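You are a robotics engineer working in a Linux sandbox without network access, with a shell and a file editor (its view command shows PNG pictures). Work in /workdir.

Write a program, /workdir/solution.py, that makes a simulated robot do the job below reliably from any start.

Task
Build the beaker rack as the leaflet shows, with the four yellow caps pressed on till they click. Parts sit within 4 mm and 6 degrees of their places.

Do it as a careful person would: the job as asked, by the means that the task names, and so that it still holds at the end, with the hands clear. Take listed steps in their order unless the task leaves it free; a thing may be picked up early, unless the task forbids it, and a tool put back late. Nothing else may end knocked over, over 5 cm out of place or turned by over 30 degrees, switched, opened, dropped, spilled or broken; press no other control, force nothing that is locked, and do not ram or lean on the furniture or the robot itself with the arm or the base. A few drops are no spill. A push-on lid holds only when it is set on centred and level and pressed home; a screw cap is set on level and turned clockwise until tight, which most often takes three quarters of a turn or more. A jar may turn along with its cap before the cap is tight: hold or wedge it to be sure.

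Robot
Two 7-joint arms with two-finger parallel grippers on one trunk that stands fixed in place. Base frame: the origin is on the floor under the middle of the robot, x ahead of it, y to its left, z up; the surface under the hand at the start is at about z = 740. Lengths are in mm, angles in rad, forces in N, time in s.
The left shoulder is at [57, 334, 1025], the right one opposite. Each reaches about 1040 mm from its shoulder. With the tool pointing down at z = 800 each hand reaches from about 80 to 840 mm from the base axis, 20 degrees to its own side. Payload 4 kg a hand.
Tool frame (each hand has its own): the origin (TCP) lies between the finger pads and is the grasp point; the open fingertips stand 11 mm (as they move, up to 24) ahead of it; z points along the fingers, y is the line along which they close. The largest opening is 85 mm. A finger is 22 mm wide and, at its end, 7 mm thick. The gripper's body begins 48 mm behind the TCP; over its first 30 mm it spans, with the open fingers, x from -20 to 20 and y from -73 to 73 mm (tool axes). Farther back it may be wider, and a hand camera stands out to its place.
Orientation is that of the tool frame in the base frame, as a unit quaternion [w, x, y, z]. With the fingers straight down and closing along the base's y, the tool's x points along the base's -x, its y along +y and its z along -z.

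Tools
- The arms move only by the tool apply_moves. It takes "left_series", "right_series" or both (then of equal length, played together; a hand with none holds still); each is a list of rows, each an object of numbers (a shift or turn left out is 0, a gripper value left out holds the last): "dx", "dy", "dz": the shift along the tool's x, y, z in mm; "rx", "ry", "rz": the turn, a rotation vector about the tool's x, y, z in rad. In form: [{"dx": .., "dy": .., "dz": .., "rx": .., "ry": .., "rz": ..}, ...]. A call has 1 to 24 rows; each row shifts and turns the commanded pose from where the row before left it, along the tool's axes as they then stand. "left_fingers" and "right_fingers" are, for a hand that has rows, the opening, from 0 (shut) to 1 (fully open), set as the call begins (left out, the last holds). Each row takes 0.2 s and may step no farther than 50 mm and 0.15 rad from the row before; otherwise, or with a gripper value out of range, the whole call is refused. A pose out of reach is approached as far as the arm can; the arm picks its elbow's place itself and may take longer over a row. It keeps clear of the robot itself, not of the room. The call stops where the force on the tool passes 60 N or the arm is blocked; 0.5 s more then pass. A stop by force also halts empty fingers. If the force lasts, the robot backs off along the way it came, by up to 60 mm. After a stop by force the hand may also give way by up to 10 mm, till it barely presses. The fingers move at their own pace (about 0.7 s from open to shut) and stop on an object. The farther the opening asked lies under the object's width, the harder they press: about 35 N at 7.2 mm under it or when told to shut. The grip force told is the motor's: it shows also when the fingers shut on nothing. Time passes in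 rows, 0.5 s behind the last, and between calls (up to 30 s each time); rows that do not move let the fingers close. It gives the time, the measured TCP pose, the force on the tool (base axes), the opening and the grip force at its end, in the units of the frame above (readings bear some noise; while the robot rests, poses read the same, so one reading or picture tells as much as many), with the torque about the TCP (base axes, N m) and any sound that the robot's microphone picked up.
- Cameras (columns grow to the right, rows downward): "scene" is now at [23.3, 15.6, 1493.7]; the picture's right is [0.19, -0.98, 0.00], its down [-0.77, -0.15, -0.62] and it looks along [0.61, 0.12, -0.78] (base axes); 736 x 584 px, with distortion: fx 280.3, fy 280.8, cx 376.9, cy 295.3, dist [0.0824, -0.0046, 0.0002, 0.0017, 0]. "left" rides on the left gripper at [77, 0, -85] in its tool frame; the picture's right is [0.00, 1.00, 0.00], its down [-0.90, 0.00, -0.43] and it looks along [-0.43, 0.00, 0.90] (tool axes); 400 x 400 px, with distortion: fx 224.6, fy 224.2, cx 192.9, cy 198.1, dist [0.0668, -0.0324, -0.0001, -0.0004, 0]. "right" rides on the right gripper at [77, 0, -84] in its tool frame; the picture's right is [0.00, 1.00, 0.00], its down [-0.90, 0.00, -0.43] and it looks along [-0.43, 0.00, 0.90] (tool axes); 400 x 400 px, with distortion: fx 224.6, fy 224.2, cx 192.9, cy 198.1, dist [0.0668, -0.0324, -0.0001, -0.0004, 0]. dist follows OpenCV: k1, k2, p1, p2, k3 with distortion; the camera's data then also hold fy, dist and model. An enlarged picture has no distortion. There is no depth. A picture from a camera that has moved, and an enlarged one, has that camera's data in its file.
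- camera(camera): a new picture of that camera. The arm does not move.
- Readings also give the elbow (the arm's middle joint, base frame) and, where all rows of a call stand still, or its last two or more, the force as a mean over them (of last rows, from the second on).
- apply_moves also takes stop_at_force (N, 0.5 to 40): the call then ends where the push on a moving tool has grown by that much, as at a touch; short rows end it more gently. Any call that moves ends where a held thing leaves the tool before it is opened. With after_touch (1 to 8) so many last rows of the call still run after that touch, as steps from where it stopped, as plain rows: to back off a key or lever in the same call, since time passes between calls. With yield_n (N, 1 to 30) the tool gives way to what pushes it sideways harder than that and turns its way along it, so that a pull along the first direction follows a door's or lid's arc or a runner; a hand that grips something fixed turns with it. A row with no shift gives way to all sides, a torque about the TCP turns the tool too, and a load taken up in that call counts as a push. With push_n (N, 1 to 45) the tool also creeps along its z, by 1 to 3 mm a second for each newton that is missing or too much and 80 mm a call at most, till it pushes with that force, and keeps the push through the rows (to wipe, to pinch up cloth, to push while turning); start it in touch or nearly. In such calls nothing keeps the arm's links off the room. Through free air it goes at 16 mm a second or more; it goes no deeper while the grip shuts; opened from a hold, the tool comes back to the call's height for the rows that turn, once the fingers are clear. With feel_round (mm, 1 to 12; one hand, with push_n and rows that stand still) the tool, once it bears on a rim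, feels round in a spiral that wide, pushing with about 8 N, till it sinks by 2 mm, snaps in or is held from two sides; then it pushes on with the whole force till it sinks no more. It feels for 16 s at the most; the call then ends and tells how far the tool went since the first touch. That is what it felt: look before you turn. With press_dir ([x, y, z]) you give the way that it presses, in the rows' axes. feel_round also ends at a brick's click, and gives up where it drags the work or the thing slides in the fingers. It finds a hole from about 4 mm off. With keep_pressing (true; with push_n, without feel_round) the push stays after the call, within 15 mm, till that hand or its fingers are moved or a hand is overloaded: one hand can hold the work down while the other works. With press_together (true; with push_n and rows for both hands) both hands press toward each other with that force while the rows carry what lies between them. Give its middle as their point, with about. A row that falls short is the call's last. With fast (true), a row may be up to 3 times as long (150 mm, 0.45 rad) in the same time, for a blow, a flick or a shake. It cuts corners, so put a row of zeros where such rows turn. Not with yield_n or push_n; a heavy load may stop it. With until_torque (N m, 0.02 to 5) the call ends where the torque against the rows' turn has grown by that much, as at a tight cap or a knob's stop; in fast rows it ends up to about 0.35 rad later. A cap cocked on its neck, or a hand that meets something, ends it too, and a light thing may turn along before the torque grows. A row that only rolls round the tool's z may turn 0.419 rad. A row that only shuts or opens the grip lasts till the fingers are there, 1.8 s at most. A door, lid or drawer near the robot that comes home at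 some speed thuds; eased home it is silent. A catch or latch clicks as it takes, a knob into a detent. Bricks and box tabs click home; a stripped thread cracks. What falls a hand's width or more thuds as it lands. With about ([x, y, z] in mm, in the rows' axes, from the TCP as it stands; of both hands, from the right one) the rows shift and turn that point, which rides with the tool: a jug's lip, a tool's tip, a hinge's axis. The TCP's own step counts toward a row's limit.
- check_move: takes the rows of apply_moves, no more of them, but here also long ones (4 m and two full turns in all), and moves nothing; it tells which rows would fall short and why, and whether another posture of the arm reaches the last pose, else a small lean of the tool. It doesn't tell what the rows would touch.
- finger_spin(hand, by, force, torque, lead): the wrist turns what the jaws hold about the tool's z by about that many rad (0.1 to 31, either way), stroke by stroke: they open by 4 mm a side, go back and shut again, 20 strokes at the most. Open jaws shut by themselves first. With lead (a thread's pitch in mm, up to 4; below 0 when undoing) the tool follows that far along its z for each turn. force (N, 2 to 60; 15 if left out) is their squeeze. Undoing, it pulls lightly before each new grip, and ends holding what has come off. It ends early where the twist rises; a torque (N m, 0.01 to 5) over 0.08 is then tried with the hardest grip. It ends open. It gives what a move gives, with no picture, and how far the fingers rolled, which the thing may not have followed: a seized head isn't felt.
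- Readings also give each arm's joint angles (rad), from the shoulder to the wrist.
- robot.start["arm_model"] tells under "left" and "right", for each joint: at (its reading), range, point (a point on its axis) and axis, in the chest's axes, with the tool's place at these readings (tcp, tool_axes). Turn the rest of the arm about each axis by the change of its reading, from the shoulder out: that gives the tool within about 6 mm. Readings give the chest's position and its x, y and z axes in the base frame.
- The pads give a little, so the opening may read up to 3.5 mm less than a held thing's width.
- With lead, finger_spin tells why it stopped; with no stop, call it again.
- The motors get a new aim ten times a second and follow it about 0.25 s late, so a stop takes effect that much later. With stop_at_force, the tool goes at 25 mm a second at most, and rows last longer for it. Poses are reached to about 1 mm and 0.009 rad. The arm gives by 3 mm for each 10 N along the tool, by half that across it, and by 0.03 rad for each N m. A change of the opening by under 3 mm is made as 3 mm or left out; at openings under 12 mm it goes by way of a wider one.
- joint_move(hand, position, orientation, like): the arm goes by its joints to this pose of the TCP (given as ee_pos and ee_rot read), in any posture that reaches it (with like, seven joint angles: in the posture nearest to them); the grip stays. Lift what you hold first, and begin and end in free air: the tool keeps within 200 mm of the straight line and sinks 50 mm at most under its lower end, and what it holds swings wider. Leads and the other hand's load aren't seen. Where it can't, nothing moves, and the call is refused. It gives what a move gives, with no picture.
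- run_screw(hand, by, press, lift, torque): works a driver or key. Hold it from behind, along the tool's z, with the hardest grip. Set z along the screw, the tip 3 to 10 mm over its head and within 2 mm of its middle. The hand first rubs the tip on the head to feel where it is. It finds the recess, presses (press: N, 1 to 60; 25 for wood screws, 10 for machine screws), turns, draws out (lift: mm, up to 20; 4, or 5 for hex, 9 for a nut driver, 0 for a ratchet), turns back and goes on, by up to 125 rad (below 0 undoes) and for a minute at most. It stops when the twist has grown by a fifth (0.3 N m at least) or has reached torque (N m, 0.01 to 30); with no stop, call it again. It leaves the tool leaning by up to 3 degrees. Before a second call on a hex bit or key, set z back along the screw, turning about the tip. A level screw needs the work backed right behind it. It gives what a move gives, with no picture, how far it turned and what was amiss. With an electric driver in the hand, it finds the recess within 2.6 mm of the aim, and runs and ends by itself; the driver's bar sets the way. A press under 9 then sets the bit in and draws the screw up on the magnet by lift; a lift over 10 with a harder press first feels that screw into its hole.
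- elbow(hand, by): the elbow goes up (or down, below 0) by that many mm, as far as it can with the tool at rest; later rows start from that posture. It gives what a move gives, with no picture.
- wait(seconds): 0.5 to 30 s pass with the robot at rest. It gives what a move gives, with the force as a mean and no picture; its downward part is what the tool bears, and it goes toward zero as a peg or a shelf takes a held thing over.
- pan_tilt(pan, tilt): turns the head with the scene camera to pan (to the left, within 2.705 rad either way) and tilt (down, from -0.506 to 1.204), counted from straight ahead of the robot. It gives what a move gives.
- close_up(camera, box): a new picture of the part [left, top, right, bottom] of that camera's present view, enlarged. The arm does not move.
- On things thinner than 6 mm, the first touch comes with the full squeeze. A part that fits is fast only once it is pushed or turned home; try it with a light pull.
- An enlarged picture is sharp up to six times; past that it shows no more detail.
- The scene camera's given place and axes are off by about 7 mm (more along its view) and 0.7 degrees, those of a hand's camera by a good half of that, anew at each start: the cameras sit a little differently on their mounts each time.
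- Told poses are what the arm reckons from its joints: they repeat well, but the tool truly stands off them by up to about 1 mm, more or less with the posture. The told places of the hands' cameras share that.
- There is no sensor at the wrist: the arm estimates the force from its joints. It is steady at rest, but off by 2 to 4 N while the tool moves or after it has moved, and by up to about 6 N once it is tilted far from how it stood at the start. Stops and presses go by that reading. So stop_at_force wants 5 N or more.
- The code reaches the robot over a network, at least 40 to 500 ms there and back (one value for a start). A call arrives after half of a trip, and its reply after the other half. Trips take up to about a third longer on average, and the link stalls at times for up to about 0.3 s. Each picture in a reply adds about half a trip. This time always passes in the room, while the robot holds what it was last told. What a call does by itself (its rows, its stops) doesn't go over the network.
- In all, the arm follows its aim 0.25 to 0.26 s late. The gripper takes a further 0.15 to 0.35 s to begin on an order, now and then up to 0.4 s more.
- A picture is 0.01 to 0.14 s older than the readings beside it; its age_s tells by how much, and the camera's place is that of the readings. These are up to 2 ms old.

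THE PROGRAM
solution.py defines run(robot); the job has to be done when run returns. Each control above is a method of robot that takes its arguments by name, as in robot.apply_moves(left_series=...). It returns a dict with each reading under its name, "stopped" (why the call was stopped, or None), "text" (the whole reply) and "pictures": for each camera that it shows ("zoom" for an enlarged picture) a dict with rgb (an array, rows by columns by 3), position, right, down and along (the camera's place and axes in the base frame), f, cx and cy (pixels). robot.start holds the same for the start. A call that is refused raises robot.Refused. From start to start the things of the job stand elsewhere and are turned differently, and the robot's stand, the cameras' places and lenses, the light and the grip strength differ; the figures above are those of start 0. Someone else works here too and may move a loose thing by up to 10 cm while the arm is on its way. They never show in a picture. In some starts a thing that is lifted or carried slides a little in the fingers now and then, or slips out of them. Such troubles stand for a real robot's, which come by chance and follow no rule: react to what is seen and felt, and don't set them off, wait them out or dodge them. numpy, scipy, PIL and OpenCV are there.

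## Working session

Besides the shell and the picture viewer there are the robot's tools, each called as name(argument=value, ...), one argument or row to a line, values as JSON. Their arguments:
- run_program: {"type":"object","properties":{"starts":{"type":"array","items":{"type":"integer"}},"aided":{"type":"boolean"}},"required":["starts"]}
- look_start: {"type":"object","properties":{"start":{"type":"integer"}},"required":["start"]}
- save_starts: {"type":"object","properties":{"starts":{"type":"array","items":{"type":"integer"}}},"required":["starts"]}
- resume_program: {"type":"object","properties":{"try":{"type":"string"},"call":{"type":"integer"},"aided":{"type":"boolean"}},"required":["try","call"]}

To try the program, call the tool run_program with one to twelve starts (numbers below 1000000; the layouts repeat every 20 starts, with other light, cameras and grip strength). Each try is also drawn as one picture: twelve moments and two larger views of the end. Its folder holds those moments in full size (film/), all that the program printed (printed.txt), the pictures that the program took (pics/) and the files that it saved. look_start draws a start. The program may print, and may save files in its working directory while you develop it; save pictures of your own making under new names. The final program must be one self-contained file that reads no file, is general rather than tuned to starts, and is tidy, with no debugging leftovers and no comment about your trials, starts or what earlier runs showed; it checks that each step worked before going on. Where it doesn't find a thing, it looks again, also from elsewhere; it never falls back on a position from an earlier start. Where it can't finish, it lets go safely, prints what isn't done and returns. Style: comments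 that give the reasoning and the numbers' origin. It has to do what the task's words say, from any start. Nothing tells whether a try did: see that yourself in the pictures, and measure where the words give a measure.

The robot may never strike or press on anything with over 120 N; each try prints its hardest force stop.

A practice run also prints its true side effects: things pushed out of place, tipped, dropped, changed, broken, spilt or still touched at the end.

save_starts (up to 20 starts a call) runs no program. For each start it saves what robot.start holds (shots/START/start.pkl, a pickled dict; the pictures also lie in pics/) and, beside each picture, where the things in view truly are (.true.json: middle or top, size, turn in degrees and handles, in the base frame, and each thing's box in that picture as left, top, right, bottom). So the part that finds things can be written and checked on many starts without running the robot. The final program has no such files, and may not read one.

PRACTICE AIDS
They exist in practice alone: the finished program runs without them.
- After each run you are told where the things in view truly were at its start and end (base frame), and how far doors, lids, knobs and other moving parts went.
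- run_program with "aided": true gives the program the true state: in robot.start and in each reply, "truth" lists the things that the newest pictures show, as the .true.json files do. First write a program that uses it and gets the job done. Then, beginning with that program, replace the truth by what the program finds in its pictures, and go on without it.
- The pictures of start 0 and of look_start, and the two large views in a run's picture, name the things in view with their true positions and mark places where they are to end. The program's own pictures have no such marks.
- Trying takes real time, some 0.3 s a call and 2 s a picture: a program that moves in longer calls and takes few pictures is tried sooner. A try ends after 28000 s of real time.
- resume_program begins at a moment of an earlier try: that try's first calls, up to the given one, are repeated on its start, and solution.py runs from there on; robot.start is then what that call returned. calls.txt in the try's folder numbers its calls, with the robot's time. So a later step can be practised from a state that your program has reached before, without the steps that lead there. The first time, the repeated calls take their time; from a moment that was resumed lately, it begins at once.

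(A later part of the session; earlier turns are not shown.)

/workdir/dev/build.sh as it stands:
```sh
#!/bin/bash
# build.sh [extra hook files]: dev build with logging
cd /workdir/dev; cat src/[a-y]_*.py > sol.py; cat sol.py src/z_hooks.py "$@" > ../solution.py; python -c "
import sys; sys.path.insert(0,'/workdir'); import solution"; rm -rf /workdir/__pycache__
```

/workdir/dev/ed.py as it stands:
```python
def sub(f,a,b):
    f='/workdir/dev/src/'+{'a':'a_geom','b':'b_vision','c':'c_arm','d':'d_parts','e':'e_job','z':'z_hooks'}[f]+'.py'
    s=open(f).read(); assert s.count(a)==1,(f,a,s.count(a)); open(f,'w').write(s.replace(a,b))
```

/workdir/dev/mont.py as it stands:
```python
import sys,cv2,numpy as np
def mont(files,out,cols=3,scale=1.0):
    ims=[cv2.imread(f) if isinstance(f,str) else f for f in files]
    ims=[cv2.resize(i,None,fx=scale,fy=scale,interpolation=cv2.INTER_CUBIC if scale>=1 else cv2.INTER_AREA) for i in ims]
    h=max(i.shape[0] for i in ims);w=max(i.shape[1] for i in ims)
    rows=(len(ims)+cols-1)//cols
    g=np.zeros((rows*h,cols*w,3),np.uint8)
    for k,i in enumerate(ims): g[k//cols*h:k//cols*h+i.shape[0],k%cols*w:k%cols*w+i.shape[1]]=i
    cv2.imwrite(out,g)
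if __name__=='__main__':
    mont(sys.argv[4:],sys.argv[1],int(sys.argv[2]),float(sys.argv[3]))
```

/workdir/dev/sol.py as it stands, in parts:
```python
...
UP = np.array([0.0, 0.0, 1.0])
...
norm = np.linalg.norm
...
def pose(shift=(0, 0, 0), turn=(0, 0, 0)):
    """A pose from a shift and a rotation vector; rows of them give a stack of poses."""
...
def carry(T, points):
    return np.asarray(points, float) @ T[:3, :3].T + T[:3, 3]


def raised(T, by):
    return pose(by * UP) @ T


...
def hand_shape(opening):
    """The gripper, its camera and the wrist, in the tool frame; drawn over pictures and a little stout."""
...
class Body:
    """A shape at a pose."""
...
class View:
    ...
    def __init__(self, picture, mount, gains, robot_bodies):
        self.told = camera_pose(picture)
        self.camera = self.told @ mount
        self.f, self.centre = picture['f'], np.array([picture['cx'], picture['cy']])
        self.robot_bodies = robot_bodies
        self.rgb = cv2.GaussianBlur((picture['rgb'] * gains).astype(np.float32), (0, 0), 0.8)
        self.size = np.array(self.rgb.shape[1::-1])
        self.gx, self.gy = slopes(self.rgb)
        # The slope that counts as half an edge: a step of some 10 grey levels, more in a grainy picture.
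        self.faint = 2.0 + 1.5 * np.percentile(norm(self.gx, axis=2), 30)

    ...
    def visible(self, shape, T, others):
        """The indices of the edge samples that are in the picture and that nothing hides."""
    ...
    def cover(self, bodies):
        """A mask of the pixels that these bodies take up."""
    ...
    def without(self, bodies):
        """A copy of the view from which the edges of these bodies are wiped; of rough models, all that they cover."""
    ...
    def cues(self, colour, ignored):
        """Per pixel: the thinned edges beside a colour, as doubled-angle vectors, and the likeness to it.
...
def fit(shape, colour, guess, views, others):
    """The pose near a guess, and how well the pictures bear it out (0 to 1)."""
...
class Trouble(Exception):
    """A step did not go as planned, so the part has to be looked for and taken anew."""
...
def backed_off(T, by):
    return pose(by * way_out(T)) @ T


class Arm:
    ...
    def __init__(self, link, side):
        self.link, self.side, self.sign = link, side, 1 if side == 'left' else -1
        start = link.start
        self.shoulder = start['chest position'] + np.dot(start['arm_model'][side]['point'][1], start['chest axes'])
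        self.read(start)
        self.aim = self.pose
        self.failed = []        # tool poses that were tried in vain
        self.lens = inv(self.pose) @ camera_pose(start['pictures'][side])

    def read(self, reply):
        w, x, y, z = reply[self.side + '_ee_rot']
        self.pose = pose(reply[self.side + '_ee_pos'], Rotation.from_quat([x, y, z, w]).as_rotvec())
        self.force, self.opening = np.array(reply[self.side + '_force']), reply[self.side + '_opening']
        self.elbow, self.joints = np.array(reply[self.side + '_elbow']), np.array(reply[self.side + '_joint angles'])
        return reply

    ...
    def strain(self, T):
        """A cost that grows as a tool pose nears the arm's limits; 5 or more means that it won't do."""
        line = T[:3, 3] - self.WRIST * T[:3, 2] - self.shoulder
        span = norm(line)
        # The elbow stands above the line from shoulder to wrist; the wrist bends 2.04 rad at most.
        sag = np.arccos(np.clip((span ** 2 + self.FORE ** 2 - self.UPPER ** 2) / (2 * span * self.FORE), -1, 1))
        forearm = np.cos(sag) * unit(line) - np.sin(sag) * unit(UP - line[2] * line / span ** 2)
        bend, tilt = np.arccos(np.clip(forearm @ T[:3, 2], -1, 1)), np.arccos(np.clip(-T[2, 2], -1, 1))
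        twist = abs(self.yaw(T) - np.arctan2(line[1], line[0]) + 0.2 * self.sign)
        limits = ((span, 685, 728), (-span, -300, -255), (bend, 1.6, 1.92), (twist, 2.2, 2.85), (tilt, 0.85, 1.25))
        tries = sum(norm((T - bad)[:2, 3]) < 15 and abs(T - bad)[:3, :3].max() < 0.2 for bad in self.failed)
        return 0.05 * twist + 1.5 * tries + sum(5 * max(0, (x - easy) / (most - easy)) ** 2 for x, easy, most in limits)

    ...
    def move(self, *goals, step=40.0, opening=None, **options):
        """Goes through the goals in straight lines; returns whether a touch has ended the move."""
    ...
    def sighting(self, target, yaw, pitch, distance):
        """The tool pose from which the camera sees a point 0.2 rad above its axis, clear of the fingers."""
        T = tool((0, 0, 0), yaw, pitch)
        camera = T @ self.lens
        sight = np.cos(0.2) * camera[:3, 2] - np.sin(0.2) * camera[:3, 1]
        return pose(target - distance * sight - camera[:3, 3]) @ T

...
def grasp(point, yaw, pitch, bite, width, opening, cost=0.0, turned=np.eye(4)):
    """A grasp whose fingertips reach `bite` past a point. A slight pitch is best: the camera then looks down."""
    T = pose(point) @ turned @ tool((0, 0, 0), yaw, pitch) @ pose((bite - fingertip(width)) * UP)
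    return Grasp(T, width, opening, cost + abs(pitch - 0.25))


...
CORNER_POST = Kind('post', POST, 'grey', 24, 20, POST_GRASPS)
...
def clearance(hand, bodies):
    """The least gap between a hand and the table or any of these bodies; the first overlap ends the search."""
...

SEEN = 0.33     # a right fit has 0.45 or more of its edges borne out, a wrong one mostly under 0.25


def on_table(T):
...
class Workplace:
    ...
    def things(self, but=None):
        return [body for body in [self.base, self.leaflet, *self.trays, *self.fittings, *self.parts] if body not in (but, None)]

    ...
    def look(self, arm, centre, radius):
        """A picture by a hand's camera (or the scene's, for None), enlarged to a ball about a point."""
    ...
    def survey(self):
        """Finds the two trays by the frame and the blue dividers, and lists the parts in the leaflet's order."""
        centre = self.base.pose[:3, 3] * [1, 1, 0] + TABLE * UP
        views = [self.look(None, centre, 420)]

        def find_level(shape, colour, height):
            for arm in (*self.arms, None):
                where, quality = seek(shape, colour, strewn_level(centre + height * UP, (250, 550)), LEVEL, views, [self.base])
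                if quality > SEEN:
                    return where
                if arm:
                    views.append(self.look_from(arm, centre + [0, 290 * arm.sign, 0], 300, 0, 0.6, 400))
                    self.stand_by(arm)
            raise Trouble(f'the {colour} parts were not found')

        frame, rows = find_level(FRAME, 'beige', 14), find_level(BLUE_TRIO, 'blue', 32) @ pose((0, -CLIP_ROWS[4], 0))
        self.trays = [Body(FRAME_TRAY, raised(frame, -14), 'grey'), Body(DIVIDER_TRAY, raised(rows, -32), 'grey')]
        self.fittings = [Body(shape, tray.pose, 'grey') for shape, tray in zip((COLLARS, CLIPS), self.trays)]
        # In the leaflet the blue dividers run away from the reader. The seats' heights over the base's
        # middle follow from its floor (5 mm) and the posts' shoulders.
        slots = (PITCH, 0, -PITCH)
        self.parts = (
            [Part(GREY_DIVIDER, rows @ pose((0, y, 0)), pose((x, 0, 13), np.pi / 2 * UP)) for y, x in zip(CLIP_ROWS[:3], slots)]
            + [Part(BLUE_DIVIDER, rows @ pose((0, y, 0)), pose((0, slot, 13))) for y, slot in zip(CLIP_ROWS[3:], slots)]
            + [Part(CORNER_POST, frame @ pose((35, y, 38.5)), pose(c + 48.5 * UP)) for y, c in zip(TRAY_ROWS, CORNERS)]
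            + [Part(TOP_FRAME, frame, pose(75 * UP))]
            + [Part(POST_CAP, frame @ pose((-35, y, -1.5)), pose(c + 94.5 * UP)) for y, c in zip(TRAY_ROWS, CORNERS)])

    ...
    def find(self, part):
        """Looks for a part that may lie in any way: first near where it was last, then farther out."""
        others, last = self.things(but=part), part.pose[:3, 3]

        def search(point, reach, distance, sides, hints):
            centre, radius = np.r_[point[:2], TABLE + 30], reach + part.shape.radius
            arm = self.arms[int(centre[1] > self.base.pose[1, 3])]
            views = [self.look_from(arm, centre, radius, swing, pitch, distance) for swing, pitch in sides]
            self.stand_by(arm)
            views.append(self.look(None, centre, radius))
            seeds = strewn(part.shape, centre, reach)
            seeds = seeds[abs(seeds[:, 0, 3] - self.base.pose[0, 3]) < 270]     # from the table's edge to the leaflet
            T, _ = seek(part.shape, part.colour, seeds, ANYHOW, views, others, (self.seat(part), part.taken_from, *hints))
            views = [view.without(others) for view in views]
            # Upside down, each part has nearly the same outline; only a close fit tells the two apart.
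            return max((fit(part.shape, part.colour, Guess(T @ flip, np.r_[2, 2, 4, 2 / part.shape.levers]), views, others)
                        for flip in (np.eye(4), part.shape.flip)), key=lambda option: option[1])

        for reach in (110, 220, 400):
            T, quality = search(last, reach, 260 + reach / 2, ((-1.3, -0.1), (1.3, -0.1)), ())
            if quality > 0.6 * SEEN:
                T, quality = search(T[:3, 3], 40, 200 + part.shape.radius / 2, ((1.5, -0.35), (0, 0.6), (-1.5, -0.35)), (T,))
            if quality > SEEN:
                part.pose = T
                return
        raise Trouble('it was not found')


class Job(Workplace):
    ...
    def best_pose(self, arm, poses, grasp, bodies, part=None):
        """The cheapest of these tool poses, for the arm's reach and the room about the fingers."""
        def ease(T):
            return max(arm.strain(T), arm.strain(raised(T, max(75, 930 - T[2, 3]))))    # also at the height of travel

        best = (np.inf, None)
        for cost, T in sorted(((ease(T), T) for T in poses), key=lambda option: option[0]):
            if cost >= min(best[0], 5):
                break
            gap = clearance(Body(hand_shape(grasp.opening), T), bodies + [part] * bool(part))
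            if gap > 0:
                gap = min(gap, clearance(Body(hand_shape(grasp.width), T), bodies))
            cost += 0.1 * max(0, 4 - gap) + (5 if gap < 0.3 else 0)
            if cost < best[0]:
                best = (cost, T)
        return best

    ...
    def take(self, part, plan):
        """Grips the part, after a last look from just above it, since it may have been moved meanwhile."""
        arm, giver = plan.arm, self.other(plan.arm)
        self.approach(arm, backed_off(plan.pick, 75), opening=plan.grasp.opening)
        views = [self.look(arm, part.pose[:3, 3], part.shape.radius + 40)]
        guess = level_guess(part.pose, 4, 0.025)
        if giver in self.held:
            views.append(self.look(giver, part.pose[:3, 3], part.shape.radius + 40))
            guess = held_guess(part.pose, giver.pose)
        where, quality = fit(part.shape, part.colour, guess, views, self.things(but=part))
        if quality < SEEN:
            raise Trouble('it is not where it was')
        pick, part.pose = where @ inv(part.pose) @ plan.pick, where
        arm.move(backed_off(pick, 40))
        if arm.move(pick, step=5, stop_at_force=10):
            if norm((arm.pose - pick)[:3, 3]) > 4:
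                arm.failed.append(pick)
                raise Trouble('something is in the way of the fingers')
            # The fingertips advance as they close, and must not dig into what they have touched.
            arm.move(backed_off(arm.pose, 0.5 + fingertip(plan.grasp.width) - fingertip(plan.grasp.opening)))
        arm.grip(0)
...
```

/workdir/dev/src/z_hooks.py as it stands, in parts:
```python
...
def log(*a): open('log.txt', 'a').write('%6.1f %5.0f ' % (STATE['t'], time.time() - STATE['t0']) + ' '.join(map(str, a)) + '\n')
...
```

```bash
cd /workdir/dev && for f in a_geom b_vision c_arm d_parts e_job; do diff /tmp/src_020/$f.py src/$f.py; done; cat t22.py; cat vt.py; cat drop.py; cat dl.sh; ls /workdir/runs
```

```text
10a11
> from copy import copy
212,213c213,214
<     rim = [box((s * (x - 5), s * (x + 2)), (-y, y), (0, 4)) for s in (-1, 1)]
<     rim += [box((-x, x), (s * (y - 5), s * (y + 2)), (0, 4)) for s in (-1, 1)]
---
>     rim = [box((s * (x - 6), s * (x + 6)), (-y, y), (0, 4)) for s in (-1, 1)]
>     rim += [box((-x, x), (s * (y - 6), s * (y + 6)), (0, 4)) for s in (-1, 1)]
220,221c221,222
< # The leaflet leans back at about 45 degrees from as little as 140 mm behind the base's middle.
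< LEAFLET = Shape([box((150 + 20 * k, 400), (-330, 330), (24 * k, 24 * k + 24)) for k in range(10)], spacing=20)
---
> # The leaflet leans back at about 45 degrees from as little as 135 mm behind the base's middle.
> LEAFLET = Shape([box((132 + 20 * k, 400), (-330, 330), (24 * k, 24 * k + 24)) for k in range(10)], spacing=20)
256c257
<     def __init__(self, shape, where, colour=None):
---
>     def __init__(self, shape, where, colour=''):
13c13,14
<     'grey': lambda r, g, b: ramp(abs(r - b) / (r + 20), 0.2, 0.11) * ramp(g, 60, 200),
---
>     'pale grey': lambda r, g, b: ramp(abs(r - b) / (r + 20), 0.2, 0.11) * ramp(g, 60, 200),
>     'grey': lambda r, g, b: ramp(abs(r - b) / (r + 20), 0.2, 0.11) * ramp(g, 40, 150),
82a84,97
>     def without(self, bodies):
>         """A copy of the view from which the edges of these bodies are wiped; of rough models, all that they cover."""
>         mask = self.cover([body for body in bodies if body.shape in (LEAFLET, CLIPS, COLLARS)]).astype(np.uint8)
>         for body in bodies:
>             shape, T = body.shape, self.posed(body.shape, body.pose)
>             index = self.visible(shape, T, [])
>             half = shape.tangents[index] * shape.lengths[index, None] / 2
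>             ends = [self.project(carry(T, shape.points[index] + side * half)) for side in (-1, 1)]
>             width = int(2 + 1.5 * self.pixels_per_mm(T[:3, 3]))
>             cv2.polylines(mask, list(np.stack(ends, axis=1).round().astype(np.int32)), False, 1, width)
>         wiped = copy(self)
>         wiped.gx, wiped.gy = (np.where(mask[..., None], 0, slope) for slope in (self.gx, self.gy))
>         return wiped
> 
97,99c112
<         cues = np.dstack([weight * (xx - yy), weight * 2 * xy, likeness])
<         cues[self.cover(ignored)] = 0
<         return cues.astype(np.float32)
---
>         return np.dstack([weight * (xx - yy), weight * 2 * xy, likeness * ~self.cover(ignored)]).astype(np.float32)
273c286,287
<     alike = [body for body in others if body.colour == colour]
---
>     views = [view.without(others) for view in views]
>     alike = [body for body in others if body.shape is LEAFLET or colour in body.colour]     # pale grey is grey, too
284c298
<     blurs = [blur for blur in (10, 6, 3, 1.5) if blur < shape.radius / 2]
---
>     blurs = [blur for blur in (10, 6, 3, 1.5) if blur < 0.7 * shape.levers.min()]
31,32c31,32
< EDGE_GRASPS = [grasp((x, 0, 0), 0, p, bite, 56, opening, 2 * abs(p) - bite / 20 - opening / 100, pose(turn=(roll, 0, 0)))
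<                for x in (30, -30) for roll in (np.pi / 2, -np.pi / 2) for p in (0, 0.2, -0.2)
---
> EDGE_GRASPS = [grasp((x, 0, 0), 0, p, bite, 56, opening, 2 * abs(p) + abs(x) / 100 - bite / 20 - opening / 100, pose(turn=(roll, 0, 0)))
>                for x in (30, -30, 85, -85) for roll in (np.pi / 2, -np.pi / 2) for p in (0, 0.2, -0.2)
35,36c35,37
<                + [grasp((0, 0, z), 0, p, 3.5, 18, opening, 1 - opening / 100) for p in SWINGS for z in (-4, 6) for opening in (36, 26)]
<                + [grasp((0, 0, z), 0, p, 3.5, width, 26, 1.2) for p in (0, 0.4, -0.4, *SWINGS) for z, width in ((33, 10), (-38, 12))])
---
>                + [grasp((0, 0, z), 0, p, 3.5, 18, 18 + room, 0.8 - room / 100) for p in SWINGS for z in (-6, 8, -20) for room in (16, 6)]
>                + [grasp((0, 0, z), 0, p, 4, width, width + room, 1.4 - room / 100) for p in (0, 0.4, -0.4, *SWINGS)
>                   for z, width in ((26, 10), (38, 10), (-39, 12)) for room in (14, 6)])
38,39c39,41
< CAP_GRASPS = [grasp((0, 0, 0), 0, p, bite_for(6.5, p), 22, opening, 1 - opening / 50)
<               for p in (*PITCHES, *SWINGS) for opening in (40, 30)]
---
> CAP_GRASPS = [grasp((0, 0, 0), 0, p, bite, 22, opening, 1 - opening / 50) for opening in (40, 32, 27)
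>               for p, bite in [(p, bite_for(6.5, p)) for p in PITCHES] + [(p, 3.5) for p in SWINGS]]
> FINGERTIPS = grasp((0, 0, 0), 0, 0, 0, 0, 0)       # shut, to press on a point
45c47
< GREY_DIVIDER = Kind('grey divider', GREY, 'grey', 2, 35, FACE_GRASPS)
---
> GREY_DIVIDER = Kind('grey divider', GREY, 'pale grey', 2, 35, FACE_GRASPS)
70c72
<     """The least gap between a hand and the table or any of these bodies."""
---
>     """The least gap between a hand and the table or any of these bodies; the first overlap ends the search."""
73a76,77
>         if gap < 0:
>             break
174c174
<         self.trays = [Body(FRAME_TRAY, raised(frame, -14)), Body(DIVIDER_TRAY, raised(rows, -32))]
---
>         self.trays = [Body(FRAME_TRAY, raised(frame, -14), 'grey'), Body(DIVIDER_TRAY, raised(rows, -32), 'grey')]
235a236
>             views = [view.without(others) for view in views]
251a253,254
>     TABLE_EDGE = 230.0      # the table reaches at least 250 mm from the base's middle towards the robot
> 
262,263c265,267
<             gap = min(clearance(Body(hand_shape(grasp.opening), T), bodies + [part] * bool(part)),
<                       clearance(Body(hand_shape(grasp.width), T), bodies))
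---
>             gap = clearance(Body(hand_shape(grasp.opening), T), bodies + [part] * bool(part))
>             if gap > 0:
>                 gap = min(gap, clearance(Body(hand_shape(grasp.width), T), bodies))
402,409c406,463
<         """A part that no grasp takes straight to its seat is first stood on its tray, or else laid there."""
<         tray = min(self.trays, key=lambda each: norm((each.pose - part.pose)[:3, 3]))
<         lying = [tray.pose @ pose((0, 0, 4 + part.shape.corners[:, 0].max()), (roll, 0, 0)) for roll in (np.pi / 2, -np.pi / 2)]
<         for goals in [[part.on_tray]] + [lying] * part.shape.is_round:
<             plan = self.plan(part, part.kind.grasps, goals, self.arms)
<             if plan:
<                 self.take(part, plan)
<                 self.set_down(plan.arm, plan.place)
---
>         """Moves a part that no grasp takes straight to its seat to where one does; returns whether it could.
> 
>         Posts and caps go to the free strip of table before the base, the others back to their tray.
>         """
>         goals = [part.on_tray]
>         if part.shape.is_round:
>             turns = [pose(turn=k * np.pi / 4 * UP) @ pose(turn=(np.pi / 2, 0, 0)) for k in range(8)]
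>             goals, easy = [], [g for g in part.kind.grasps if g.cost < 1.7]
>             for y, turn in product((-70, 70), turns + [np.eye(4)] * (part.kind is POST_CAP)):
>                 there = copy(part)
>                 there.pose = self.base.pose @ pose((-180, y, -20 - part.shape.lowest(turn))) @ turn
>                 if self.plan(there, easy, [self.seat(part)], self.arms):
>                     goals.append(there.pose)
>         plan = goals and self.plan(part, part.kind.grasps, goals, self.arms)
>         if plan:
>             self.take(part, plan)
>             self.set_down(plan.arm, plan.place)
>         return bool(plan)
> 
>     def ways_to_drag(self, part):
>         """The shifts by which a part can slide, those that gain the most room first."""
>         # No tray may be taken along: its rim counts as a wall, and it is neared by 20 mm at the most.
>         walls = [Body(body.shape, raised(body.pose, 3 * (body in self.fittings)))
>                  for body in self.things(but=part) if body not in self.trays]
>         points = carry(part.pose, part.shape.points)
>         under = [np.r_[part.pose[:2, 3], TABLE + 2]]
>         barred = [unit((tray.pose - part.pose)[:3, 3]) for tray in self.trays if 0 < tray.distance(under)[0] < 60]
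> 
>         def gaps(shift):
>             return np.min([wall.distance(points + shift) for wall in walls], axis=0)
> 
>         options, tightest = [], min(gaps(0).min(), 1) - 1.5
>         for angle in np.radians(np.arange(0, 360, 15)):
>             for length in (5, 10, 15, *range(20, 130, 10)):
>                 shift = self.base.pose[:3, :2] @ [np.cos(angle), np.sin(angle)] * length
>                 room = gaps(shift)
>                 over_edge = (points + shift)[:, 0].min() < self.base.pose[0, 3] - self.TABLE_EDGE
>                 if room.min() < tightest or over_edge or any(shift @ way > 20 for way in barred):
>                     break
>                 options.append((np.minimum(room, 30).mean() - length / 100, shift))
>         return [shift for _, shift in sorted(options, key=lambda option: -option[0])]
> 
>     def drag(self, part):
>         """Draws a part that lies too tight for any grasp into the open, with the shut fingertips pressed on it."""
>         middles = sorted((solid.mean(axis=0) for solid in part.shape.solids), key=norm)[:3]
>         columns = [carry(part.pose, middle) + np.arange(60)[:, None] * UP / 2 for middle in middles]
>         tops = [column[(part.distance(column) > 0).argmax()] for column in columns]
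>         for shift, top, arm in product(self.ways_to_drag(part)[:12], tops, self.arms):
>             swept = [Body(body.shape, pose(-share * shift) @ body.pose) for body in self.things(but=part) for share in (0, 0.5, 1)]
>             poses = [tool(top, yaw, pitch) @ pose(-fingertip(0) * UP) for yaw in np.arange(12) * np.pi / 6 for pitch in (0, 0.5, -0.5)]
>             cost, press = self.best_pose(arm, poses, FINGERTIPS, swept)
>             if cost < 3:
>                 self.approach(arm, raised(press, 40), opening=0)
>                 arm.move(raised(press, -8), step=3, stop_at_force=6)
>                 press = raised(arm.pose, -2)        # the arm gives by 2 mm under some 7 N
>                 arm.move(press, pose(shift) @ press, step=4, stop_at_force=20)
>                 arm.move(raised(arm.aim, 40))
>                 part.pose = pose(shift) @ part.pose
426c480,481
<                     self.lay_aside(part)
---
>                     if not self.lay_aside(part):
>                         self.drag(part)
"""t22.py SHAPE nviews runs... : replay seeks"""
from vt import *
import sol
TN=dict(POST='corner post',CAP='post cap',GREY='lower divider',BLUE='upper divider',FRAME='top frame')
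def one(run,k,d):
    sh,vs,ot=fitctx(run,d); d['args']=('pale grey' if sh is GREY else d['args'][0],*d['args'][1:]); t=time.time()
    seeds=strewn(sh,d['args'][1],2*d['args'][2]); base=[b for b in ot if b.shape is BASE][0]
    T,q0=seek(sh,d['args'][0],seeds,ANYHOW,vs,ot,d['args'][4][:2])
    W=[v.without(ot) for v in vs] if WIPE else vs
    r=[fit(sh,d['args'][0],Guess(T@f,np.r_[2,2,4,2/sh.levers]),W,ot) for f in (np.eye(4),sh.flip)]
    T,q=max(r,key=lambda o:o[1])
    c=min((x for x in d['truth'] if x['name']==TN[d['shape']]),key=lambda x:norm(T[:3,3]-x['centre']))
    e=norm(T[:3,3]-c['centre'])
    return '%d:%.2f/%.2f/%.2f e%.0f t%d/%d%s'%(k,q0,q,min(x[1] for x in r),e,np.degrees(np.arccos(np.clip(T[2,2],-1,1))),c['tilt'],' BAD' if e>4 else '')
WIPE=1
import os; sol.BLURK=float(os.environ.get('BK',0.7))
for run in sys.argv[3:]:
    seen=[]; out=[]
    for k,d in loadfits(run).items():
        if d['kind']=='seek' and d['shape'] in sys.argv[1] and len(d['views'])==int(sys.argv[2]) and len(d['args'])>4 and d['where']=='search':
            key=np.r_[d['args'][1],d['args'][2]]
            if any(norm(key-s)<6 for s in seen): continue
            seen.append(key); out.append(one(run,k,d))
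    print(run,' | '.join(out),flush=True)
"""helpers for offline tests"""
import sys,pickle,glob,time,json
import numpy as np,cv2
np.set_printoptions(suppress=True,precision=2,linewidth=200)
src=''.join(open(f).read() for f in sorted(glob.glob('/workdir/dev/src/[a-y]_*.py')))
open('/workdir/dev/sol.py','w').write(src)
sys.path.insert(0,'/workdir/dev')
from sol import *
from mont import mont
def oldview(f,mount=np.eye(4),opening=85):
    p=pickle.load(open(f,'rb')); b=[]
    if 'tp' in p:
        T=np.eye(4);T[:3,:3]=p['tR'];T[:3,3]=p['tp']; b=[Body(hand_shape(opening),T)]
    v=View(p,mount,1,b); v.raw=p['rgb']; return v
def draw(v,items,others=(),k=2,crop=None,hand=False):
    im=cv2.resize(np.ascontiguousarray(v.raw[:,:,::-1]),None,fx=k,fy=k,interpolation=cv2.INTER_CUBIC)
    im=(255*(im/255.)**0.8).astype(np.uint8); al=[]
    for sh,T,col in items:
        i=v.visible(sh,T,others); uv=v.project(carry(v.posed(sh,T),sh.points[i]))
        for u in (uv+0.5)*k-0.5: cv2.circle(im,tuple(int(x) for x in np.round(u*16)),12,col,-1,cv2.LINE_AA,4)
        al.append((v.project(carry(T,sh.corners))+0.5)*k)
    if hand:
        for b in v.robot_bodies:
            for s in b.shape.solids:
                P=carry(b.pose,s); P=P[(P-v.eye)@v.camera[:3,2]>5]
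                if len(P)>2: cv2.polylines(im,[cv2.convexHull(((v.project(P)+0.5)*k).astype(np.int32))],True,(0,255,0),1)
    if crop:
        a=np.vstack(al); lo=np.clip(a.min(0)-crop,0,np.array(im.shape[1::-1])-20).astype(int); hi=np.maximum(a.max(0)+crop,lo+20).astype(int); im=im[lo[1]:hi[1],lo[0]:hi[0]]
    return im
RED=(0,0,255);GRN=(0,255,0);MAG=(255,0,255)
def desc(T): s=six(T); return '%7.1f %7.1f %6.1f | %6.2f %6.2f %7.2f'%(*s[:3],*np.degrees(s[3:]))
SH=dict(BASE=BASE,FRAME=FRAME,GREY=GREY,BLUE=BLUE,POST=POST,CAP=CAP,BLUE_TRIO=BLUE_TRIO,LEAFLET=LEAFLET,FRAME_TRAY=FRAME_TRAY,DIVIDER_TRAY=DIVIDER_TRAY,CLIPS=CLIPS,COLLARS=COLLARS)
def rdir(run): return glob.glob('/workdir/runs/%s*'%run)[0] if not run.startswith('/') else run
def loadview(run,no,camera=None,mount=None):
    p=pickle.load(open('%s/v%03d.pkl'%(rdir(run),no),'rb')); p['rgb']=cv2.imdecode(p['png'],cv2.IMREAD_COLOR)
    v=View(p,p['mount'] if mount is None else mount,p.get('gains',1),[Body(hand_shape(o),T) for T,o in p['hands']]+[Body(LIMB,T) for T in p.get('limbs',[])]); v.raw=p['rgb']; v.truth=p['truth']; v.no=no; v.p=p
    if camera is not None: v.camera=camera
    return v
def loadfits(run):
    f=open(rdir(run)+'/fits.pkl','rb'); out={}
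    while True:
        try: d=pickle.load(f); out[d['no']]=d
        except EOFError: return out
def fitctx(run,d):
    return SH[d['shape']],[loadview(run,n,c) for n,c in d['views']],[Body(SH[n],T,'pale grey' if n=='GREY' else 'grey' if 'TRAY' in n else c or '') for n,T,c in d['others']]

# staged drops
_move = Arm.move
DROP = dict(rng=None, n={})
def move(self, *goals, step=40.0, opening=None, **options):
    job = STATE['job']
    if self in job.held and step == 30 and traceback.extract_stack()[-4].name == 'insert':
        part = job.held[self][0]; k = job.parts.index(part)
        if DROP['rng'] is None: DROP['rng'] = np.random.default_rng(int(job.base.pose[0, 3] * 7 + job.base.pose[1, 3]) + SEED)
        if k in WHICH and DROP['n'].get(k, 0) < 1 and DROP['rng'].random() < CHANCE:
            DROP['n'][k] = 1
            path = [self.aim]
            for goal in goals: path += self.between(path[-1], goal, step)
            cut = int(DROP['rng'].uniform(0.15, 0.75) * len(path))
            _move(self, *path[1:cut], step=31)
            _move(self, *path[cut:cut + 6], step=31, opening=self.opening + 8)
            log('STAGED DROP', k, cut, len(path), path[cut][:3, 3])
            raise Trouble('staged drop')
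    return _move(self, *goals, step=step, opening=opening, **options)
Arm.move = move
_find = Job.find
def find(self, part):
    try: return _find(self, part)
    finally:
        c = [x for x in STATE['truth'] if x['name'] == TN[NAMES[id(part.shape)]]]
        log('FOUND', desc(part.pose), versus(NAMES[id(part.shape)], part.pose))
Job.find = find
Job.ATTEMPTS = 5
#!/bin/bash
# dl.sh run: drop summary
for d in /workdir/runs/$1*; do echo "== $(basename $d)"; grep -E "STAGED|FOUND|PRINT|HAND_OVER|LAY_ASIDE|GAVE|SET_DOWN|DRAG|Error" $d/log.txt | grep -v "staged drop" | sed 's/  */ /g; s/^ //' | cut -d' ' -f1,3- | sed 's/ | .* ERR/ ERR/; s/yaw [-0-9.]* //; s/ divider//; s/stopped in row/SR/; s/; the comm.*//' | cut -c1-${2:-110}; done
002_start0
003_start0
004_start0
005_start0
006_start0
007_start0
008_start0
009_start0
010_start1
010_start15
010_start17
010_start2
010_start3
010_start5
011_start10
011_start11
011_start17
011_start2
011_start4
011_start5
011_start6
011_start7
011_start8
011_start9
012_start0
013_start0
014_start0
015_start0
015_start3
015_start6
015_start9
016_start0
017_start12
017_start13
017_start14
017_start16
017_start18
017_start19
017_start3
017_start5
017_start9
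018_start14
019_start13
020_start20
020_start21
020_start22
020_start24
020_start26
020_start27
020_start28
020_start30
020_start31
020_start33
021_start21
021_start22
021_start31
022_start21
022_start22
022_start31
```

```bash
cd /workdir/dev && cat > /tmp/p.py <<'EOF'
from ed import sub
# 1. wiping only for posts
sub('b', '''        return np.dstack([weight * (xx - yy), weight * 2 * xy, likeness * ~self.cover(ignored)]).astype(np.float32)
''', '''        cues = np.dstack([weight * (xx - yy), weight * 2 * xy, likeness]).astype(np.float32)
        cues[self.cover(ignored), 2 * self.wiped:] = 0      # the edges that a wiped view has left do count
        return cues
''')
sub('b', '''        self.robot_bodies = robot_bodies
''', '''        self.robot_bodies, self.wiped = robot_bodies, False
''')
sub('b', '''        wiped = copy(self)
        wiped.gx, wiped.gy = (np.where(mask[..., None], 0, slope) for slope in (self.gx, self.gy))
        return wiped
''', '''        view = copy(self)
        view.gx, view.gy = (np.where(mask[..., None], 0, slope) for slope in (self.gx, self.gy))
        view.wiped = True
        return view
''')
sub('b', '''    views = [view.without(others) for view in views]
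    alike''', '''    alike''')
sub('e', '''self.fittings = [Body(shape, tray.pose, 'grey')''', '''self.fittings = [Body(shape, tray.pose, 'pale grey')''')
sub('e', '''            views.append(self.look(None, centre, radius))
            seeds =''', '''            views.append(self.look(None, centre, radius))
            if part.kind is CORNER_POST:    # as grey as the trays: only its edges tell it, so all others have to go
                views = [view.without(others) for view in views]
            seeds =''')
sub('e', '''            views = [view.without(others) for view in views]
            # Upside''', '''            # Upside''')
sub('e', '''        for reach in (110, 220, 400):
            T, quality = search(last, reach, 260 + reach / 2, ((-1.3, -0.1), (1.3, -0.1)), ())
            if quality > 0.6 * SEEN:
                T, quality = search(T[:3, 3], 40, 200 + part.shape.radius / 2, ((1.5, -0.35), (0, 0.6), (-1.5, -0.35)), (T,))
            if quality > SEEN:
                part.pose = T
                return
        raise Trouble('it was not found')
''', '''        sightings = []
        for reach in (110, 220, 400):
            T, quality = search(last, reach, 260 + reach / 2, ((-1.3, -0.1), (1.3, -0.1)), ())
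            if quality > GLIMPSED:
                sightings.append(search(T[:3, 3], 40, 200 + part.shape.radius / 2, ((1.5, -0.35), (0, 0.6), (-1.5, -0.35)), (T,)))
                if sightings[-1][1] > SEEN:
                    break
        # A part that is half hidden fits poorly, but is believed where nothing else fits better.
        T, quality = max(sightings, key=lambda sighting: sighting[1], default=(None, 0))
        if quality < GLIMPSED:
            raise Trouble('it was not found')
        part.pose = T
''')
sub('e', '''SEEN = 0.33     # a right fit has 0.45 or more of its edges borne out, a wrong one mostly under 0.25
''', '''SEEN = 0.33     # a right fit has 0.45 or more of its edges borne out, a wrong one mostly under 0.25
GLIMPSED = 0.2  # worth a closer look
''')
# 2. corridor
sub('e', '''            gap = clearance(Body(hand_shape(grasp.opening), T), bodies + [part] * bool(part))
            if gap > 0:
                gap = min(gap, clearance(Body(hand_shape(grasp.width), T), bodies))
            cost += ''', '''            gap = np.inf
            for opening, back, margin, near in stages:
                if gap > 0:
                    gap = min(gap, clearance(Body(hand_shape(opening), backed_off(T, back)), near) - margin)
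            cost += ''')
sub('e', '''        best = (np.inf, None)
''', '''        # The hand open and shut in its place, and on its way there, where it may stray by 2 mm.
        stages = [(grasp.opening, 0, 0, bodies + [part] * bool(part)), (grasp.width, 0, 0, bodies)]
        stages += [(grasp.opening, back, 2, bodies) for back in (12, 30, 52, 75)]
        best = (np.inf, None)
''')
# 3. trunk
sub('c', '''        line = T[:3, 3] - self.WRIST * T[:3, 2] - self.shoulder
''', '''        wrist = carry(T, -self.WRIST * UP)
        line = wrist - self.shoulder
''')
sub('c', '''        limits = ((span, 685, 728), (-span, -300, -255), (bend, 1.6, 1.92), (twist, 2.2, 2.85), (tilt, 0.85, 1.25))
''', '''        limits = ((span, 685, 728), (-span, -300, -255), (-norm(wrist - self.chest), -230, -170),
                  (bend, 1.6, 1.92), (twist, 2.2, 2.85), (tilt, 0.85, 1.25))    # each with its easy value and its utmost
''')
sub('c', '''        self.shoulder = start['chest position'] + np.dot''', '''        self.chest = np.array(start['chest position'])
        self.shoulder = self.chest + np.dot''')
# 4. hidden last look
sub('e', '''        where, quality = fit(part.shape, part.colour, guess, views, self.things(but=part))
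        if quality < SEEN:
            raise Trouble('it is not where it was')
''', '''        others = self.things(but=part)
        where, quality = fit(part.shape, part.colour, guess, views, others)
        if quality < SEEN:
            if any(len(view.visible(part.shape, part.pose, others)) > len(part.shape.points) / 4 for view in views):
                raise Trouble('it is not where it was')
            where = part.pose       # it is hidden from here, so the fingers have to tell
''')
sub('e', '''towards the robot


''', '''towards the robot

''')
EOF
python /tmp/p.py && ./build.sh; cat pl.py t25.py t27.py; grep -n -B3 -A12 "DRAG" ../runs/022_start*/log.txt | cut -c1-200 | sed 's/^..\/runs\/022_//; s/\/log.txt//' | grep -E "DRAG|call |FOUND" | head -40
```

```text
"""offline planning harness"""
from vt import *
KINDS=dict(POST=CORNER_POST,CAP=POST_CAP,GREY=GREY_DIVIDER,BLUE=BLUE_DIVIDER,FRAME=TOP_FRAME)
class R: start=pickle.load(open('/workdir/shots/0/start.pkl','rb')); Refused=Exception
SEATS=dict(POST=[pose(c+48.5*UP) for c in CORNERS],CAP=[pose(c+94.5*UP) for c in CORNERS],GREY=[pose((x,0,13),np.pi/2*UP) for x in (57,0,-57)],BLUE=[pose((0,y,13)) for y in (57,0,-57)],FRAME=[pose(75*UP)])
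def setup(d,T=None,drop=()):
    j=Job(R); j.parts=[]
    for n,P,c in d['others']:
        b=Body(SH[n],P,c or '')
        if n=='BASE': j.base=b
        elif n=='LEAFLET': j.leaflet=b
        elif 'TRAY' in n: j.trays.append(b)
        elif n in('CLIPS','COLLARS'): j.fittings.append(b)
        else: j.parts.append(Part(KINDS[n],P,np.eye(4)))
    n=d['shape']; taken=[p.pose[:3,3] for p in j.parts if p.shape is SH[n]]
    seat=[s for s in SEATS[n] if all(norm((j.base.pose@s)[:3,3]-t)>8 for t in taken)][0]
    p=Part(KINDS[n],d['res'][0] if T is None else T,seat); j.parts.append(p)
    p.on_tray=j.trays[0].pose@pose((35 if n=='POST' else -35,66,52.5 if n=='POST' else 12.5)) if n in 'POST CAP' else j.trays[1].pose@pose((0,0,32))
    return j,p
def cases(shape,*runs):
    for run in runs:
        F=loadfits(run); seen=[]
        for k,d in F.items():
            if d['kind']=='seek' and d['shape'] in shape and len(d['views'])==4:
                d=max(F[k+1],F[k+2],key=lambda x:x['res'][1]); T=d['res'][0]
                if min(norm(T[:3,3]-x['centre']) for x in d['truth'])<4 and all(norm(T[:3,3]-s)>5 for s in seen):
                    seen.append(T[:3,3]); yield run,k,d
def say(j,pl): return pl and '%.1f %s w%d o%d z%.0f tilt %.0f/%.0f'%(pl.cost,pl.arm.side[0],pl.grasp.width,pl.grasp.opening,carry(pl.grasp.pose,fingertip(pl.grasp.width)*UP)[2],np.degrees(norm(lean(pl.pick))),np.degrees(norm(lean(pl.place))))
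from pl import *
def fake(j):
    j.take=lambda p,pl: print('   take',say(j,pl),'->',pl.place[:3,3]-j.base.pose[:3,3]); j.set_down=lambda *a:None
    j.approach=lambda arm,T,opening=None: print('   drag',arm.side,T[:3,3],T[:3,2])
    for a in j.arms: a.move=lambda *g,**k:None
def dry(j,p):
    fake(j); t=time.time()
    for _ in range(2):
        a=j.plan(p,p.kind.grasps,[j.seat(p)],j.arms)
        if a: print('   direct',say(j,a)); break
        if p.kind.grasps is FACE_GRASPS:
            a=j.plan(p,EDGE_GRASPS,[pose((450,0,890))@pose(turn=(s*np.pi/4,0,0)) for s in (1,-1)],j.arms)
            if a: print('   edge',say(j,a)); break
        if j.lay_aside(p): break
        try: P=p.pose; j.drag(p); print('   by',(p.pose-P)[:3,3])
        except Trouble as e: print('  ',e); break
    print('   %.0fs'%(time.time()-t),flush=True)
if __name__=='__main__':
  for run,k,d in [*cases('POST','021_start21','021_start22','021_start31'),*list(cases('BLUE','019_start13'))[-1:]]:
    j,p=setup(d); print(run[-2:],k,'tilt %.0f'%np.degrees(np.arccos(p.pose[2,2])),end=''); dry(j,p)
from t25 import *
for run,k,d in list(cases('BLUE','019_start13'))[-1:]:
    j,p=setup(d); dry(j,p)
F=loadfits('020_start20'); d=[d for d in F.values() if d['shape']=='CAP'][0]
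for xy in ((28.5,28.5),(38,20),(86,28.5),(-86,86),(0,132),(-132,0)):
  for turn in ((0,0,0),(np.pi/2,0,0)):
    j,p=setup(d); p.pose=j.base.pose@pose((*xy,(-15 if max(map(abs,xy))<120 else -20)+(11 if turn[0] else 8.5)),turn); print('cap',xy,turn[0]>0,end=''); dry(j,p)
start21-278- 916.4  1008 LAY_ASIDE post 9 call 408
start21:280: 916.4  1014 DRAG post 9 call 408
start21-281- 939.9  1033   call 411 right [374.1, 72.7, 778.7] F [0.3, 0.8, -0.1] 0.0 stopped in row 16 (right hand): the force on the tool changed by as much as was  
start21-282- 944.9  1039   call 412 right [294.1, 66.7, 776.1] F [1.4, -0.9, -0.3] 0.0  
start21-283- 945.8  1040 FIND post 9 call 413
start21-290- 992.5  1090 FOUND 367.9 60.9 748.8 | 87.9 -46.3 -76.9 ERR [-1.1  0.9 -0.2] yaw -0.0 tilt 89.4/90
start21-292- 992.5  1091 TAKE post 9 call 431
start31-278- 675.9   657 LAY_ASIDE cap 11 call 323
start31:280: 675.9   666 DRAG cap 11 call 323
start31-282- 675.9   678 CLEAR_HANDS None None call 323
start31-283- 712.8   712 FIND cap 11 call 325
start31-489-1876.9  2146 LAY_ASIDE cap 14 call 730
start31:491:1876.9  2156 DRAG cap 14 call 730
start31-492-1903.3  2182   call 733 left [498.5, 33.4, 786.7] F [-1.0, -0.3, 3.4] 0.0 stopped in row 15 (left hand): the force on the tool changed by as much as was a 
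start31-493-1909.0  2189   call 734 left [410.4, 54.3, 784.2] F [-0.8, -0.3, 0.5] 0.0  
start31-494-1911.4  2191   call 735 left [379.5, 61.4, 783.5] F [0.4, -1.7, 0.5] 0.0  
start31-495-1912.5  2193 FIND cap 14 call 736
start31-502-1950.2  2243 FOUND 494.2 19.7 751.3 | 86.1 7.4 -10.7 ERR [ 0.2 -2.3  0.3] yaw -0.0 tilt 86.2/90
start31-504-1950.2  2244 LAY_ASIDE cap 14 call 751
start31:506:1950.2  2253 DRAG cap 14 call 751
start31-507-1976.8  2279   call 754 left [495.6, 33.0, 786.5] F [-0.5, 0.4, 1.9] 0.0 stopped in row 16 (left hand): the force on the tool changed by as much as was a 
start31-508-1982.5  2286   call 755 left [404.8, 30.5, 785.4] F [1.6, -0.1, 0.5] 0.0  
start31-509-1984.3  2288   call 756 left [385.4, 30.1, 785.1] F [0.7, 0.4, 0.0] 0.0  
start31-510-1985.5  2290 FIND cap 14 call 757
start31-517-2023.7  2344 FOUND 489.9 18.6 751.6 | 84.8 14.4 -12.4 ERR [-0.1 -1.4  0.6] yaw -0.0 tilt 85.8/90
start31-519-2023.7  2345 LAY_ASIDE cap 14 call 772
start31:521:2023.7  2354 DRAG cap 14 call 772
start31-522-2049.2  2383   call 775 left [490.1, 31.4, 796.3] F [0.1, -0.1, 1.2] 0.0 stopped in row 12 (left hand): the force on the tool changed by as much as was a 
start31-523-2054.9  2395   call 776 left [402.5, 51.8, 793.8] F [0.1, -1.7, -0.7] 0.0  
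start31-524-2056.7  2397   call 777 left [383.5, 56.5, 793.7] F [-0.9, -0.4, -0.5] 0.0  
start31-525-2057.9  2399 FIND cap 14 call 778
start31-532-2095.4  2453 FOUND 489.8 18.6 751.6 | 85.8 -0.6 3.6 ERR [-0.2 -1.4  0.6] yaw -0.0 tilt 85.8/90
start31-534-2095.4  2454 LAY_ASIDE cap 14 call 793
start31:536:2095.4  2463 DRAG cap 14 call 793
start31-537-2118.2  2486   call 795 left [494.8, 26.3, 857.2] F [-1.7, -0.2, -2.9] 0.0 stopped in row 3 (left hand): the force on the tool passed its limit at 60 N (th {'stops so f
start31-539-2118.2  2486 CLEAR_HANDS None None call 795
start31-540-2123.1  2492   call 796 right [450.0, -429.4, 1030.3] F [0.0, -1.1, 1.0] 85.2  {'stops so far': '1, the hardest at 60 N'}
start31-541-2124.5  2494   call 797 left [496.0, 27.0, 858.6] F [-0.3, -0.8, -0.1] 12.0  {'stops so far': '1, the hardest at 60 N'}
start31-542-2126.1  2496   call 798 left [493.1, 26.5, 929.3] F [-1.2, 0.6, 1.1] 12.0  {'stops so far': '1, the hardest at 60 N'}
start31-543-2127.1  2498   call 799 left [493.6, 27.2, 960.9] F [-1.6, 0.3, 0.5] 12.0  {'stops so far': '1, the hardest at 60 N'}Traceback (most recent call last):
  File "/tmp/p.py", line 1, in <module>
    from ed import sub
ModuleNotFoundError: No module named 'ed'
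```

```bash
cd /workdir/dev && PYTHONPATH=. python /tmp/p.py && ./build.sh; sed -n 268,283p ../runs/022_start21/log.txt | cut -c1-170; sed -n 283,300p ../runs/022_start21/log.txt | grep -E "PLAN|call|PRINT" | cut -c1-170; sed -n 405,414p ../runs/022_start21/calls.txt | cut -c1-200; ls ../runs/022_start21 | grep -v "^v[0-9]"
```

```text
 865.8   943 CLEAR_HANDS None None call 386
 877.2   959 FIND post 9 call 392
 893.6   981  #187 seek POST [395, 397, 399] q 0.41 374.0 61.8 748.2 | 61.6 -72.1 -58.4 ERR [ 0.   0.8 -0.8] yaw 0.0 tilt 89.4/90 2.5s
 893.6   981  #188 fit POST [395, 397, 399] q 0.41 374.0 61.9 748.0 | 63.4 -71.2 -60.1 ERR [-0.   0.9 -1. ] yaw 0.0 tilt 89.5/90 0.2s
 893.6   982  #189 fit POST [395, 397, 399] q 0.35 375.0 60.7 751.2 | -71.6 62.6 -70.8 ERR [ 1.  -0.3  2.2] yaw 0.0 tilt 87.2/90 0.2s
 916.4  1007  #190 seek POST [401, 403, 405, 408] q 0.44 373.5 61.0 751.3 | 87.7 -54.5 -84.2 ERR [-0.5  0.   2.3] yaw -0.0 tilt 90.7/90 3.1s
 916.4  1007  #191 fit POST [401, 403, 405, 408] q 0.43 373.4 61.1 751.3 | 93.8 -48.6 -90.4 ERR [-0.6  0.1  2.3] yaw -0.0 tilt 90.8/90 0.2s
 916.4  1007  #192 fit POST [401, 403, 405, 408] q 0.33 375.1 61.0 751.4 | -48.4 78.3 -43.0 ERR [1.1 0.  2.4] yaw 0.0 tilt 89.2/90 0.3s
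 916.4  1007 FOUND 373.4 61.1 751.3 | 93.8 -48.6 -90.4 ERR [-0.6  0.1  2.3] yaw -0.0 tilt 90.8/90
 916.4  1008 PLAN None 1.0s
 916.4  1008 LAY_ASIDE post 9 call 408
 916.4  1014 PLAN None 0.9s
 916.4  1014 DRAG post 9 call 408
 939.9  1033   call 411 right [374.1, 72.7, 778.7] F [0.3, 0.8, -0.1] 0.0 stopped in row 16 (right hand): the force on the tool changed by as much as was  
 944.9  1039   call 412 right [294.1, 66.7, 776.1] F [1.4, -0.9, -0.3] 0.0  
 945.8  1040 FIND post 9 call 413
 945.8  1040 FIND post 9 call 413
 992.5  1091 PLAN ('3.88', 'left', (10, 16), 'pick', array([320.4,  53.1, 766.9]), 'yaw -166', array([ 50.,  -1., -86.]), 'place yaw -93', array([ -5., -86., -50.])) 0.7s
 992.5  1091 TAKE post 9 call 431
1008.8  1105   call 436 left [322.6, 56.4, 795.5] F [-1.6, 0.0, 0.0] 15.9 stopped in row 5 (left hand): the force on the tool changed by as much as was as 
1008.8  1105 PRINT post: something is in the way of the fingers
1008.8  1105 CLEAR_HANDS None None call 436
1021.6  1121 FIND post 9 call 441
405 907.9 s close_up
406 913.3 s apply_moves
407 916.4 s apply_moves
408 916.5 s close_up
409 932.7 s apply_moves
410 935.9 s apply_moves
411 939.9 s apply_moves
412 944.9 s apply_moves
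413 945.8 s apply_moves
414 951.3 s apply_moves
calls.txt
film
film.png
fits.pkl
joints.txt
log.txt
pics
printed.txt
solution.py
```

```bash
cd /workdir/dev && cat > /tmp/x1.py <<'EOF'

def run(robot):
    class L:
        def call(s, c, **k): return getattr(robot, c)(**k)
    a = Arm.__new__(Arm); a.link, a.side, a.sign, a.failed = L(), 'right', -1, []
    a.read(robot.start); a.aim = a.pose
    def where():
        t = robot.camera(camera='right')['truth']
        x = min((x for x in t if x['name'] == 'corner post'), key=lambda x: x['centre'][2])
        return np.array(x['centre']), x['yaw']
    log('start', a.pose[:3, 3], a.pose[:3, 2], a.pose[:3, 1], where())
    P = a.pose; w0 = where()[0]
    for k in range(8):
        a.move(pose((-5, 0, 0)) @ a.aim, step=2.6, push_n=10, keep_pressing=True)
        log(k, a.pose[:3, 3], a.force, where())
    a.move(raised(a.pose, 40)); log('end', where())
EOF
./build.sh /tmp/x1.py
```

```text
(no output)
```

resume_program(
  try="022_start21",
  call=411,
  aided=true,
)

```text
start 21: the program ran to its end; ended at 949 s after 20 calls; force stops 0; side effects: none; picture: runs/023_start21/film.png
truly, at the start (base frame, mm): rack base middle [470.0, -66.0, 760.0], turned -87.0 degrees; lower divider middle [450.0, -251.0, 772.0], turned 2.0 degrees; upper divider middle [453.0, -353.0, 772.0], turned 2.0 degrees; lower divider middle [451.0, -285.0, 772.0], turned 2.0 degrees; upper divider middle [455.0, -387.0, 772.0], turned 2.0 degrees; lower divider middle [452.0, -319.0, 772.0], turned 2.0 degrees; upper divider middle [456.0, -421.0, 772.0], turned 2.0 degrees; top frame middle [459.0, 246.0, 754.0], turned -83.0 degrees; corner post middle [486.0, 316.0, 792.0], turned -83.0 degrees; corner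 post middle [491.0, 272.0, 792.0], turned -83.0 degrees; corner post middle [496.0, 229.0, 792.0], turned -83.0 degrees; corner post middle [501.0, 185.0, 792.0], turned -83.0 degrees; post cap middle [416.0, 308.0, 752.0], turned 97.0 degrees; post cap middle [421.0, 264.0, 752.0], turned 97.0 degrees; post cap middle [426.0, 221.0, 752.0], turned 97.0 degrees; post cap middle [431.0, 177.0, 752.0], turned 97.0 degrees
truly, at the end (base frame, mm): rack base middle [469.0, -68.0, 760.0], turned -86.0 degrees; lower divider middle [526.0, -64.0, 773.0], turned 94.0 degrees; upper divider middle [466.0, -11.0, 773.0], turned 4.0 degrees; lower divider middle [470.0, -68.0, 773.0], turned 94.0 degrees; upper divider middle [470.0, -68.0, 773.0], turned 4.0 degrees; lower divider middle [413.0, -72.0, 773.0], turned 93.0 degrees; upper divider middle [473.0, -125.0, 773.0], turned 3.0 degrees; top frame middle [458.0, 246.0, 754.0], turned -83.0 degrees; corner post middle [567.0, -97.0, 773.0], turned -98.0 degrees; corner post middle [368.0, -183.0, 808.0], turned -128.0 degrees; corner post middle [570.0, 46.0, 808.0], turned -98.0 degrees; corner post middle [363.0, 55.0, 749.0], turned -85.0 degrees; post cap middle [416.0, 308.0, 752.0], turned 97.0 degrees; post cap middle [421.0, 264.0, 752.0], turned 97.0 degrees; post cap middle [426.0, 221.0, 752.0], turned 97.0 degrees; post cap middle [431.0, 177.0, 752.0], turned 97.0 degrees
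```

```bash
cd /workdir/dev && cat ../runs/023_start21/log.txt | head -12 | cut -c1-220
```

```text
   0.0   794 start [373.9  72.7 778.8] [ 0.2 -0.4 -0.9] [0.9 0.5 0. ] (array([374.,  60., 749.]), -87.0)
   0.0   796 0 [373.3  71.9 778.9] [4.2 5.1 6.8] (array([374.,  59., 749.]), -87.0)
   0.0   799 1 [371.2  71.2 778.7] [ 7.6  3.8 10.7] (array([373.,  58., 749.]), -87.0)
   0.0   802 2 [366.4  70.6 778.1] [ 8.5  2.8 10.1] (array([370.,  57., 749.]), -87.0)
   0.0   805 3 [362.2  71.  777.4] [ 9.5  4.1 12.4] (array([369.,  57., 749.]), -87.0)
   0.0   808 4 [356.   70.7 776.9] [ 8.2  2.3 12.2] (array([366.,  55., 749.]), -87.0)
   0.0   811 5 [351.   70.1 776.7] [ 7.7  2.4 10.4] (array([364.,  55., 749.]), -85.0)
   0.0   814 6 [345.8  70.4 776.8] [ 7.9  3.5 14.9] (array([362.,  54., 751.]), -80.0)
   0.0   816 7 [340.1  70.2 775.8] [ 5.   3.8 12. ] (array([362.,  54., 751.]), -80.0)
   0.0   818 end (array([363.,  55., 749.]), -85.0)
```

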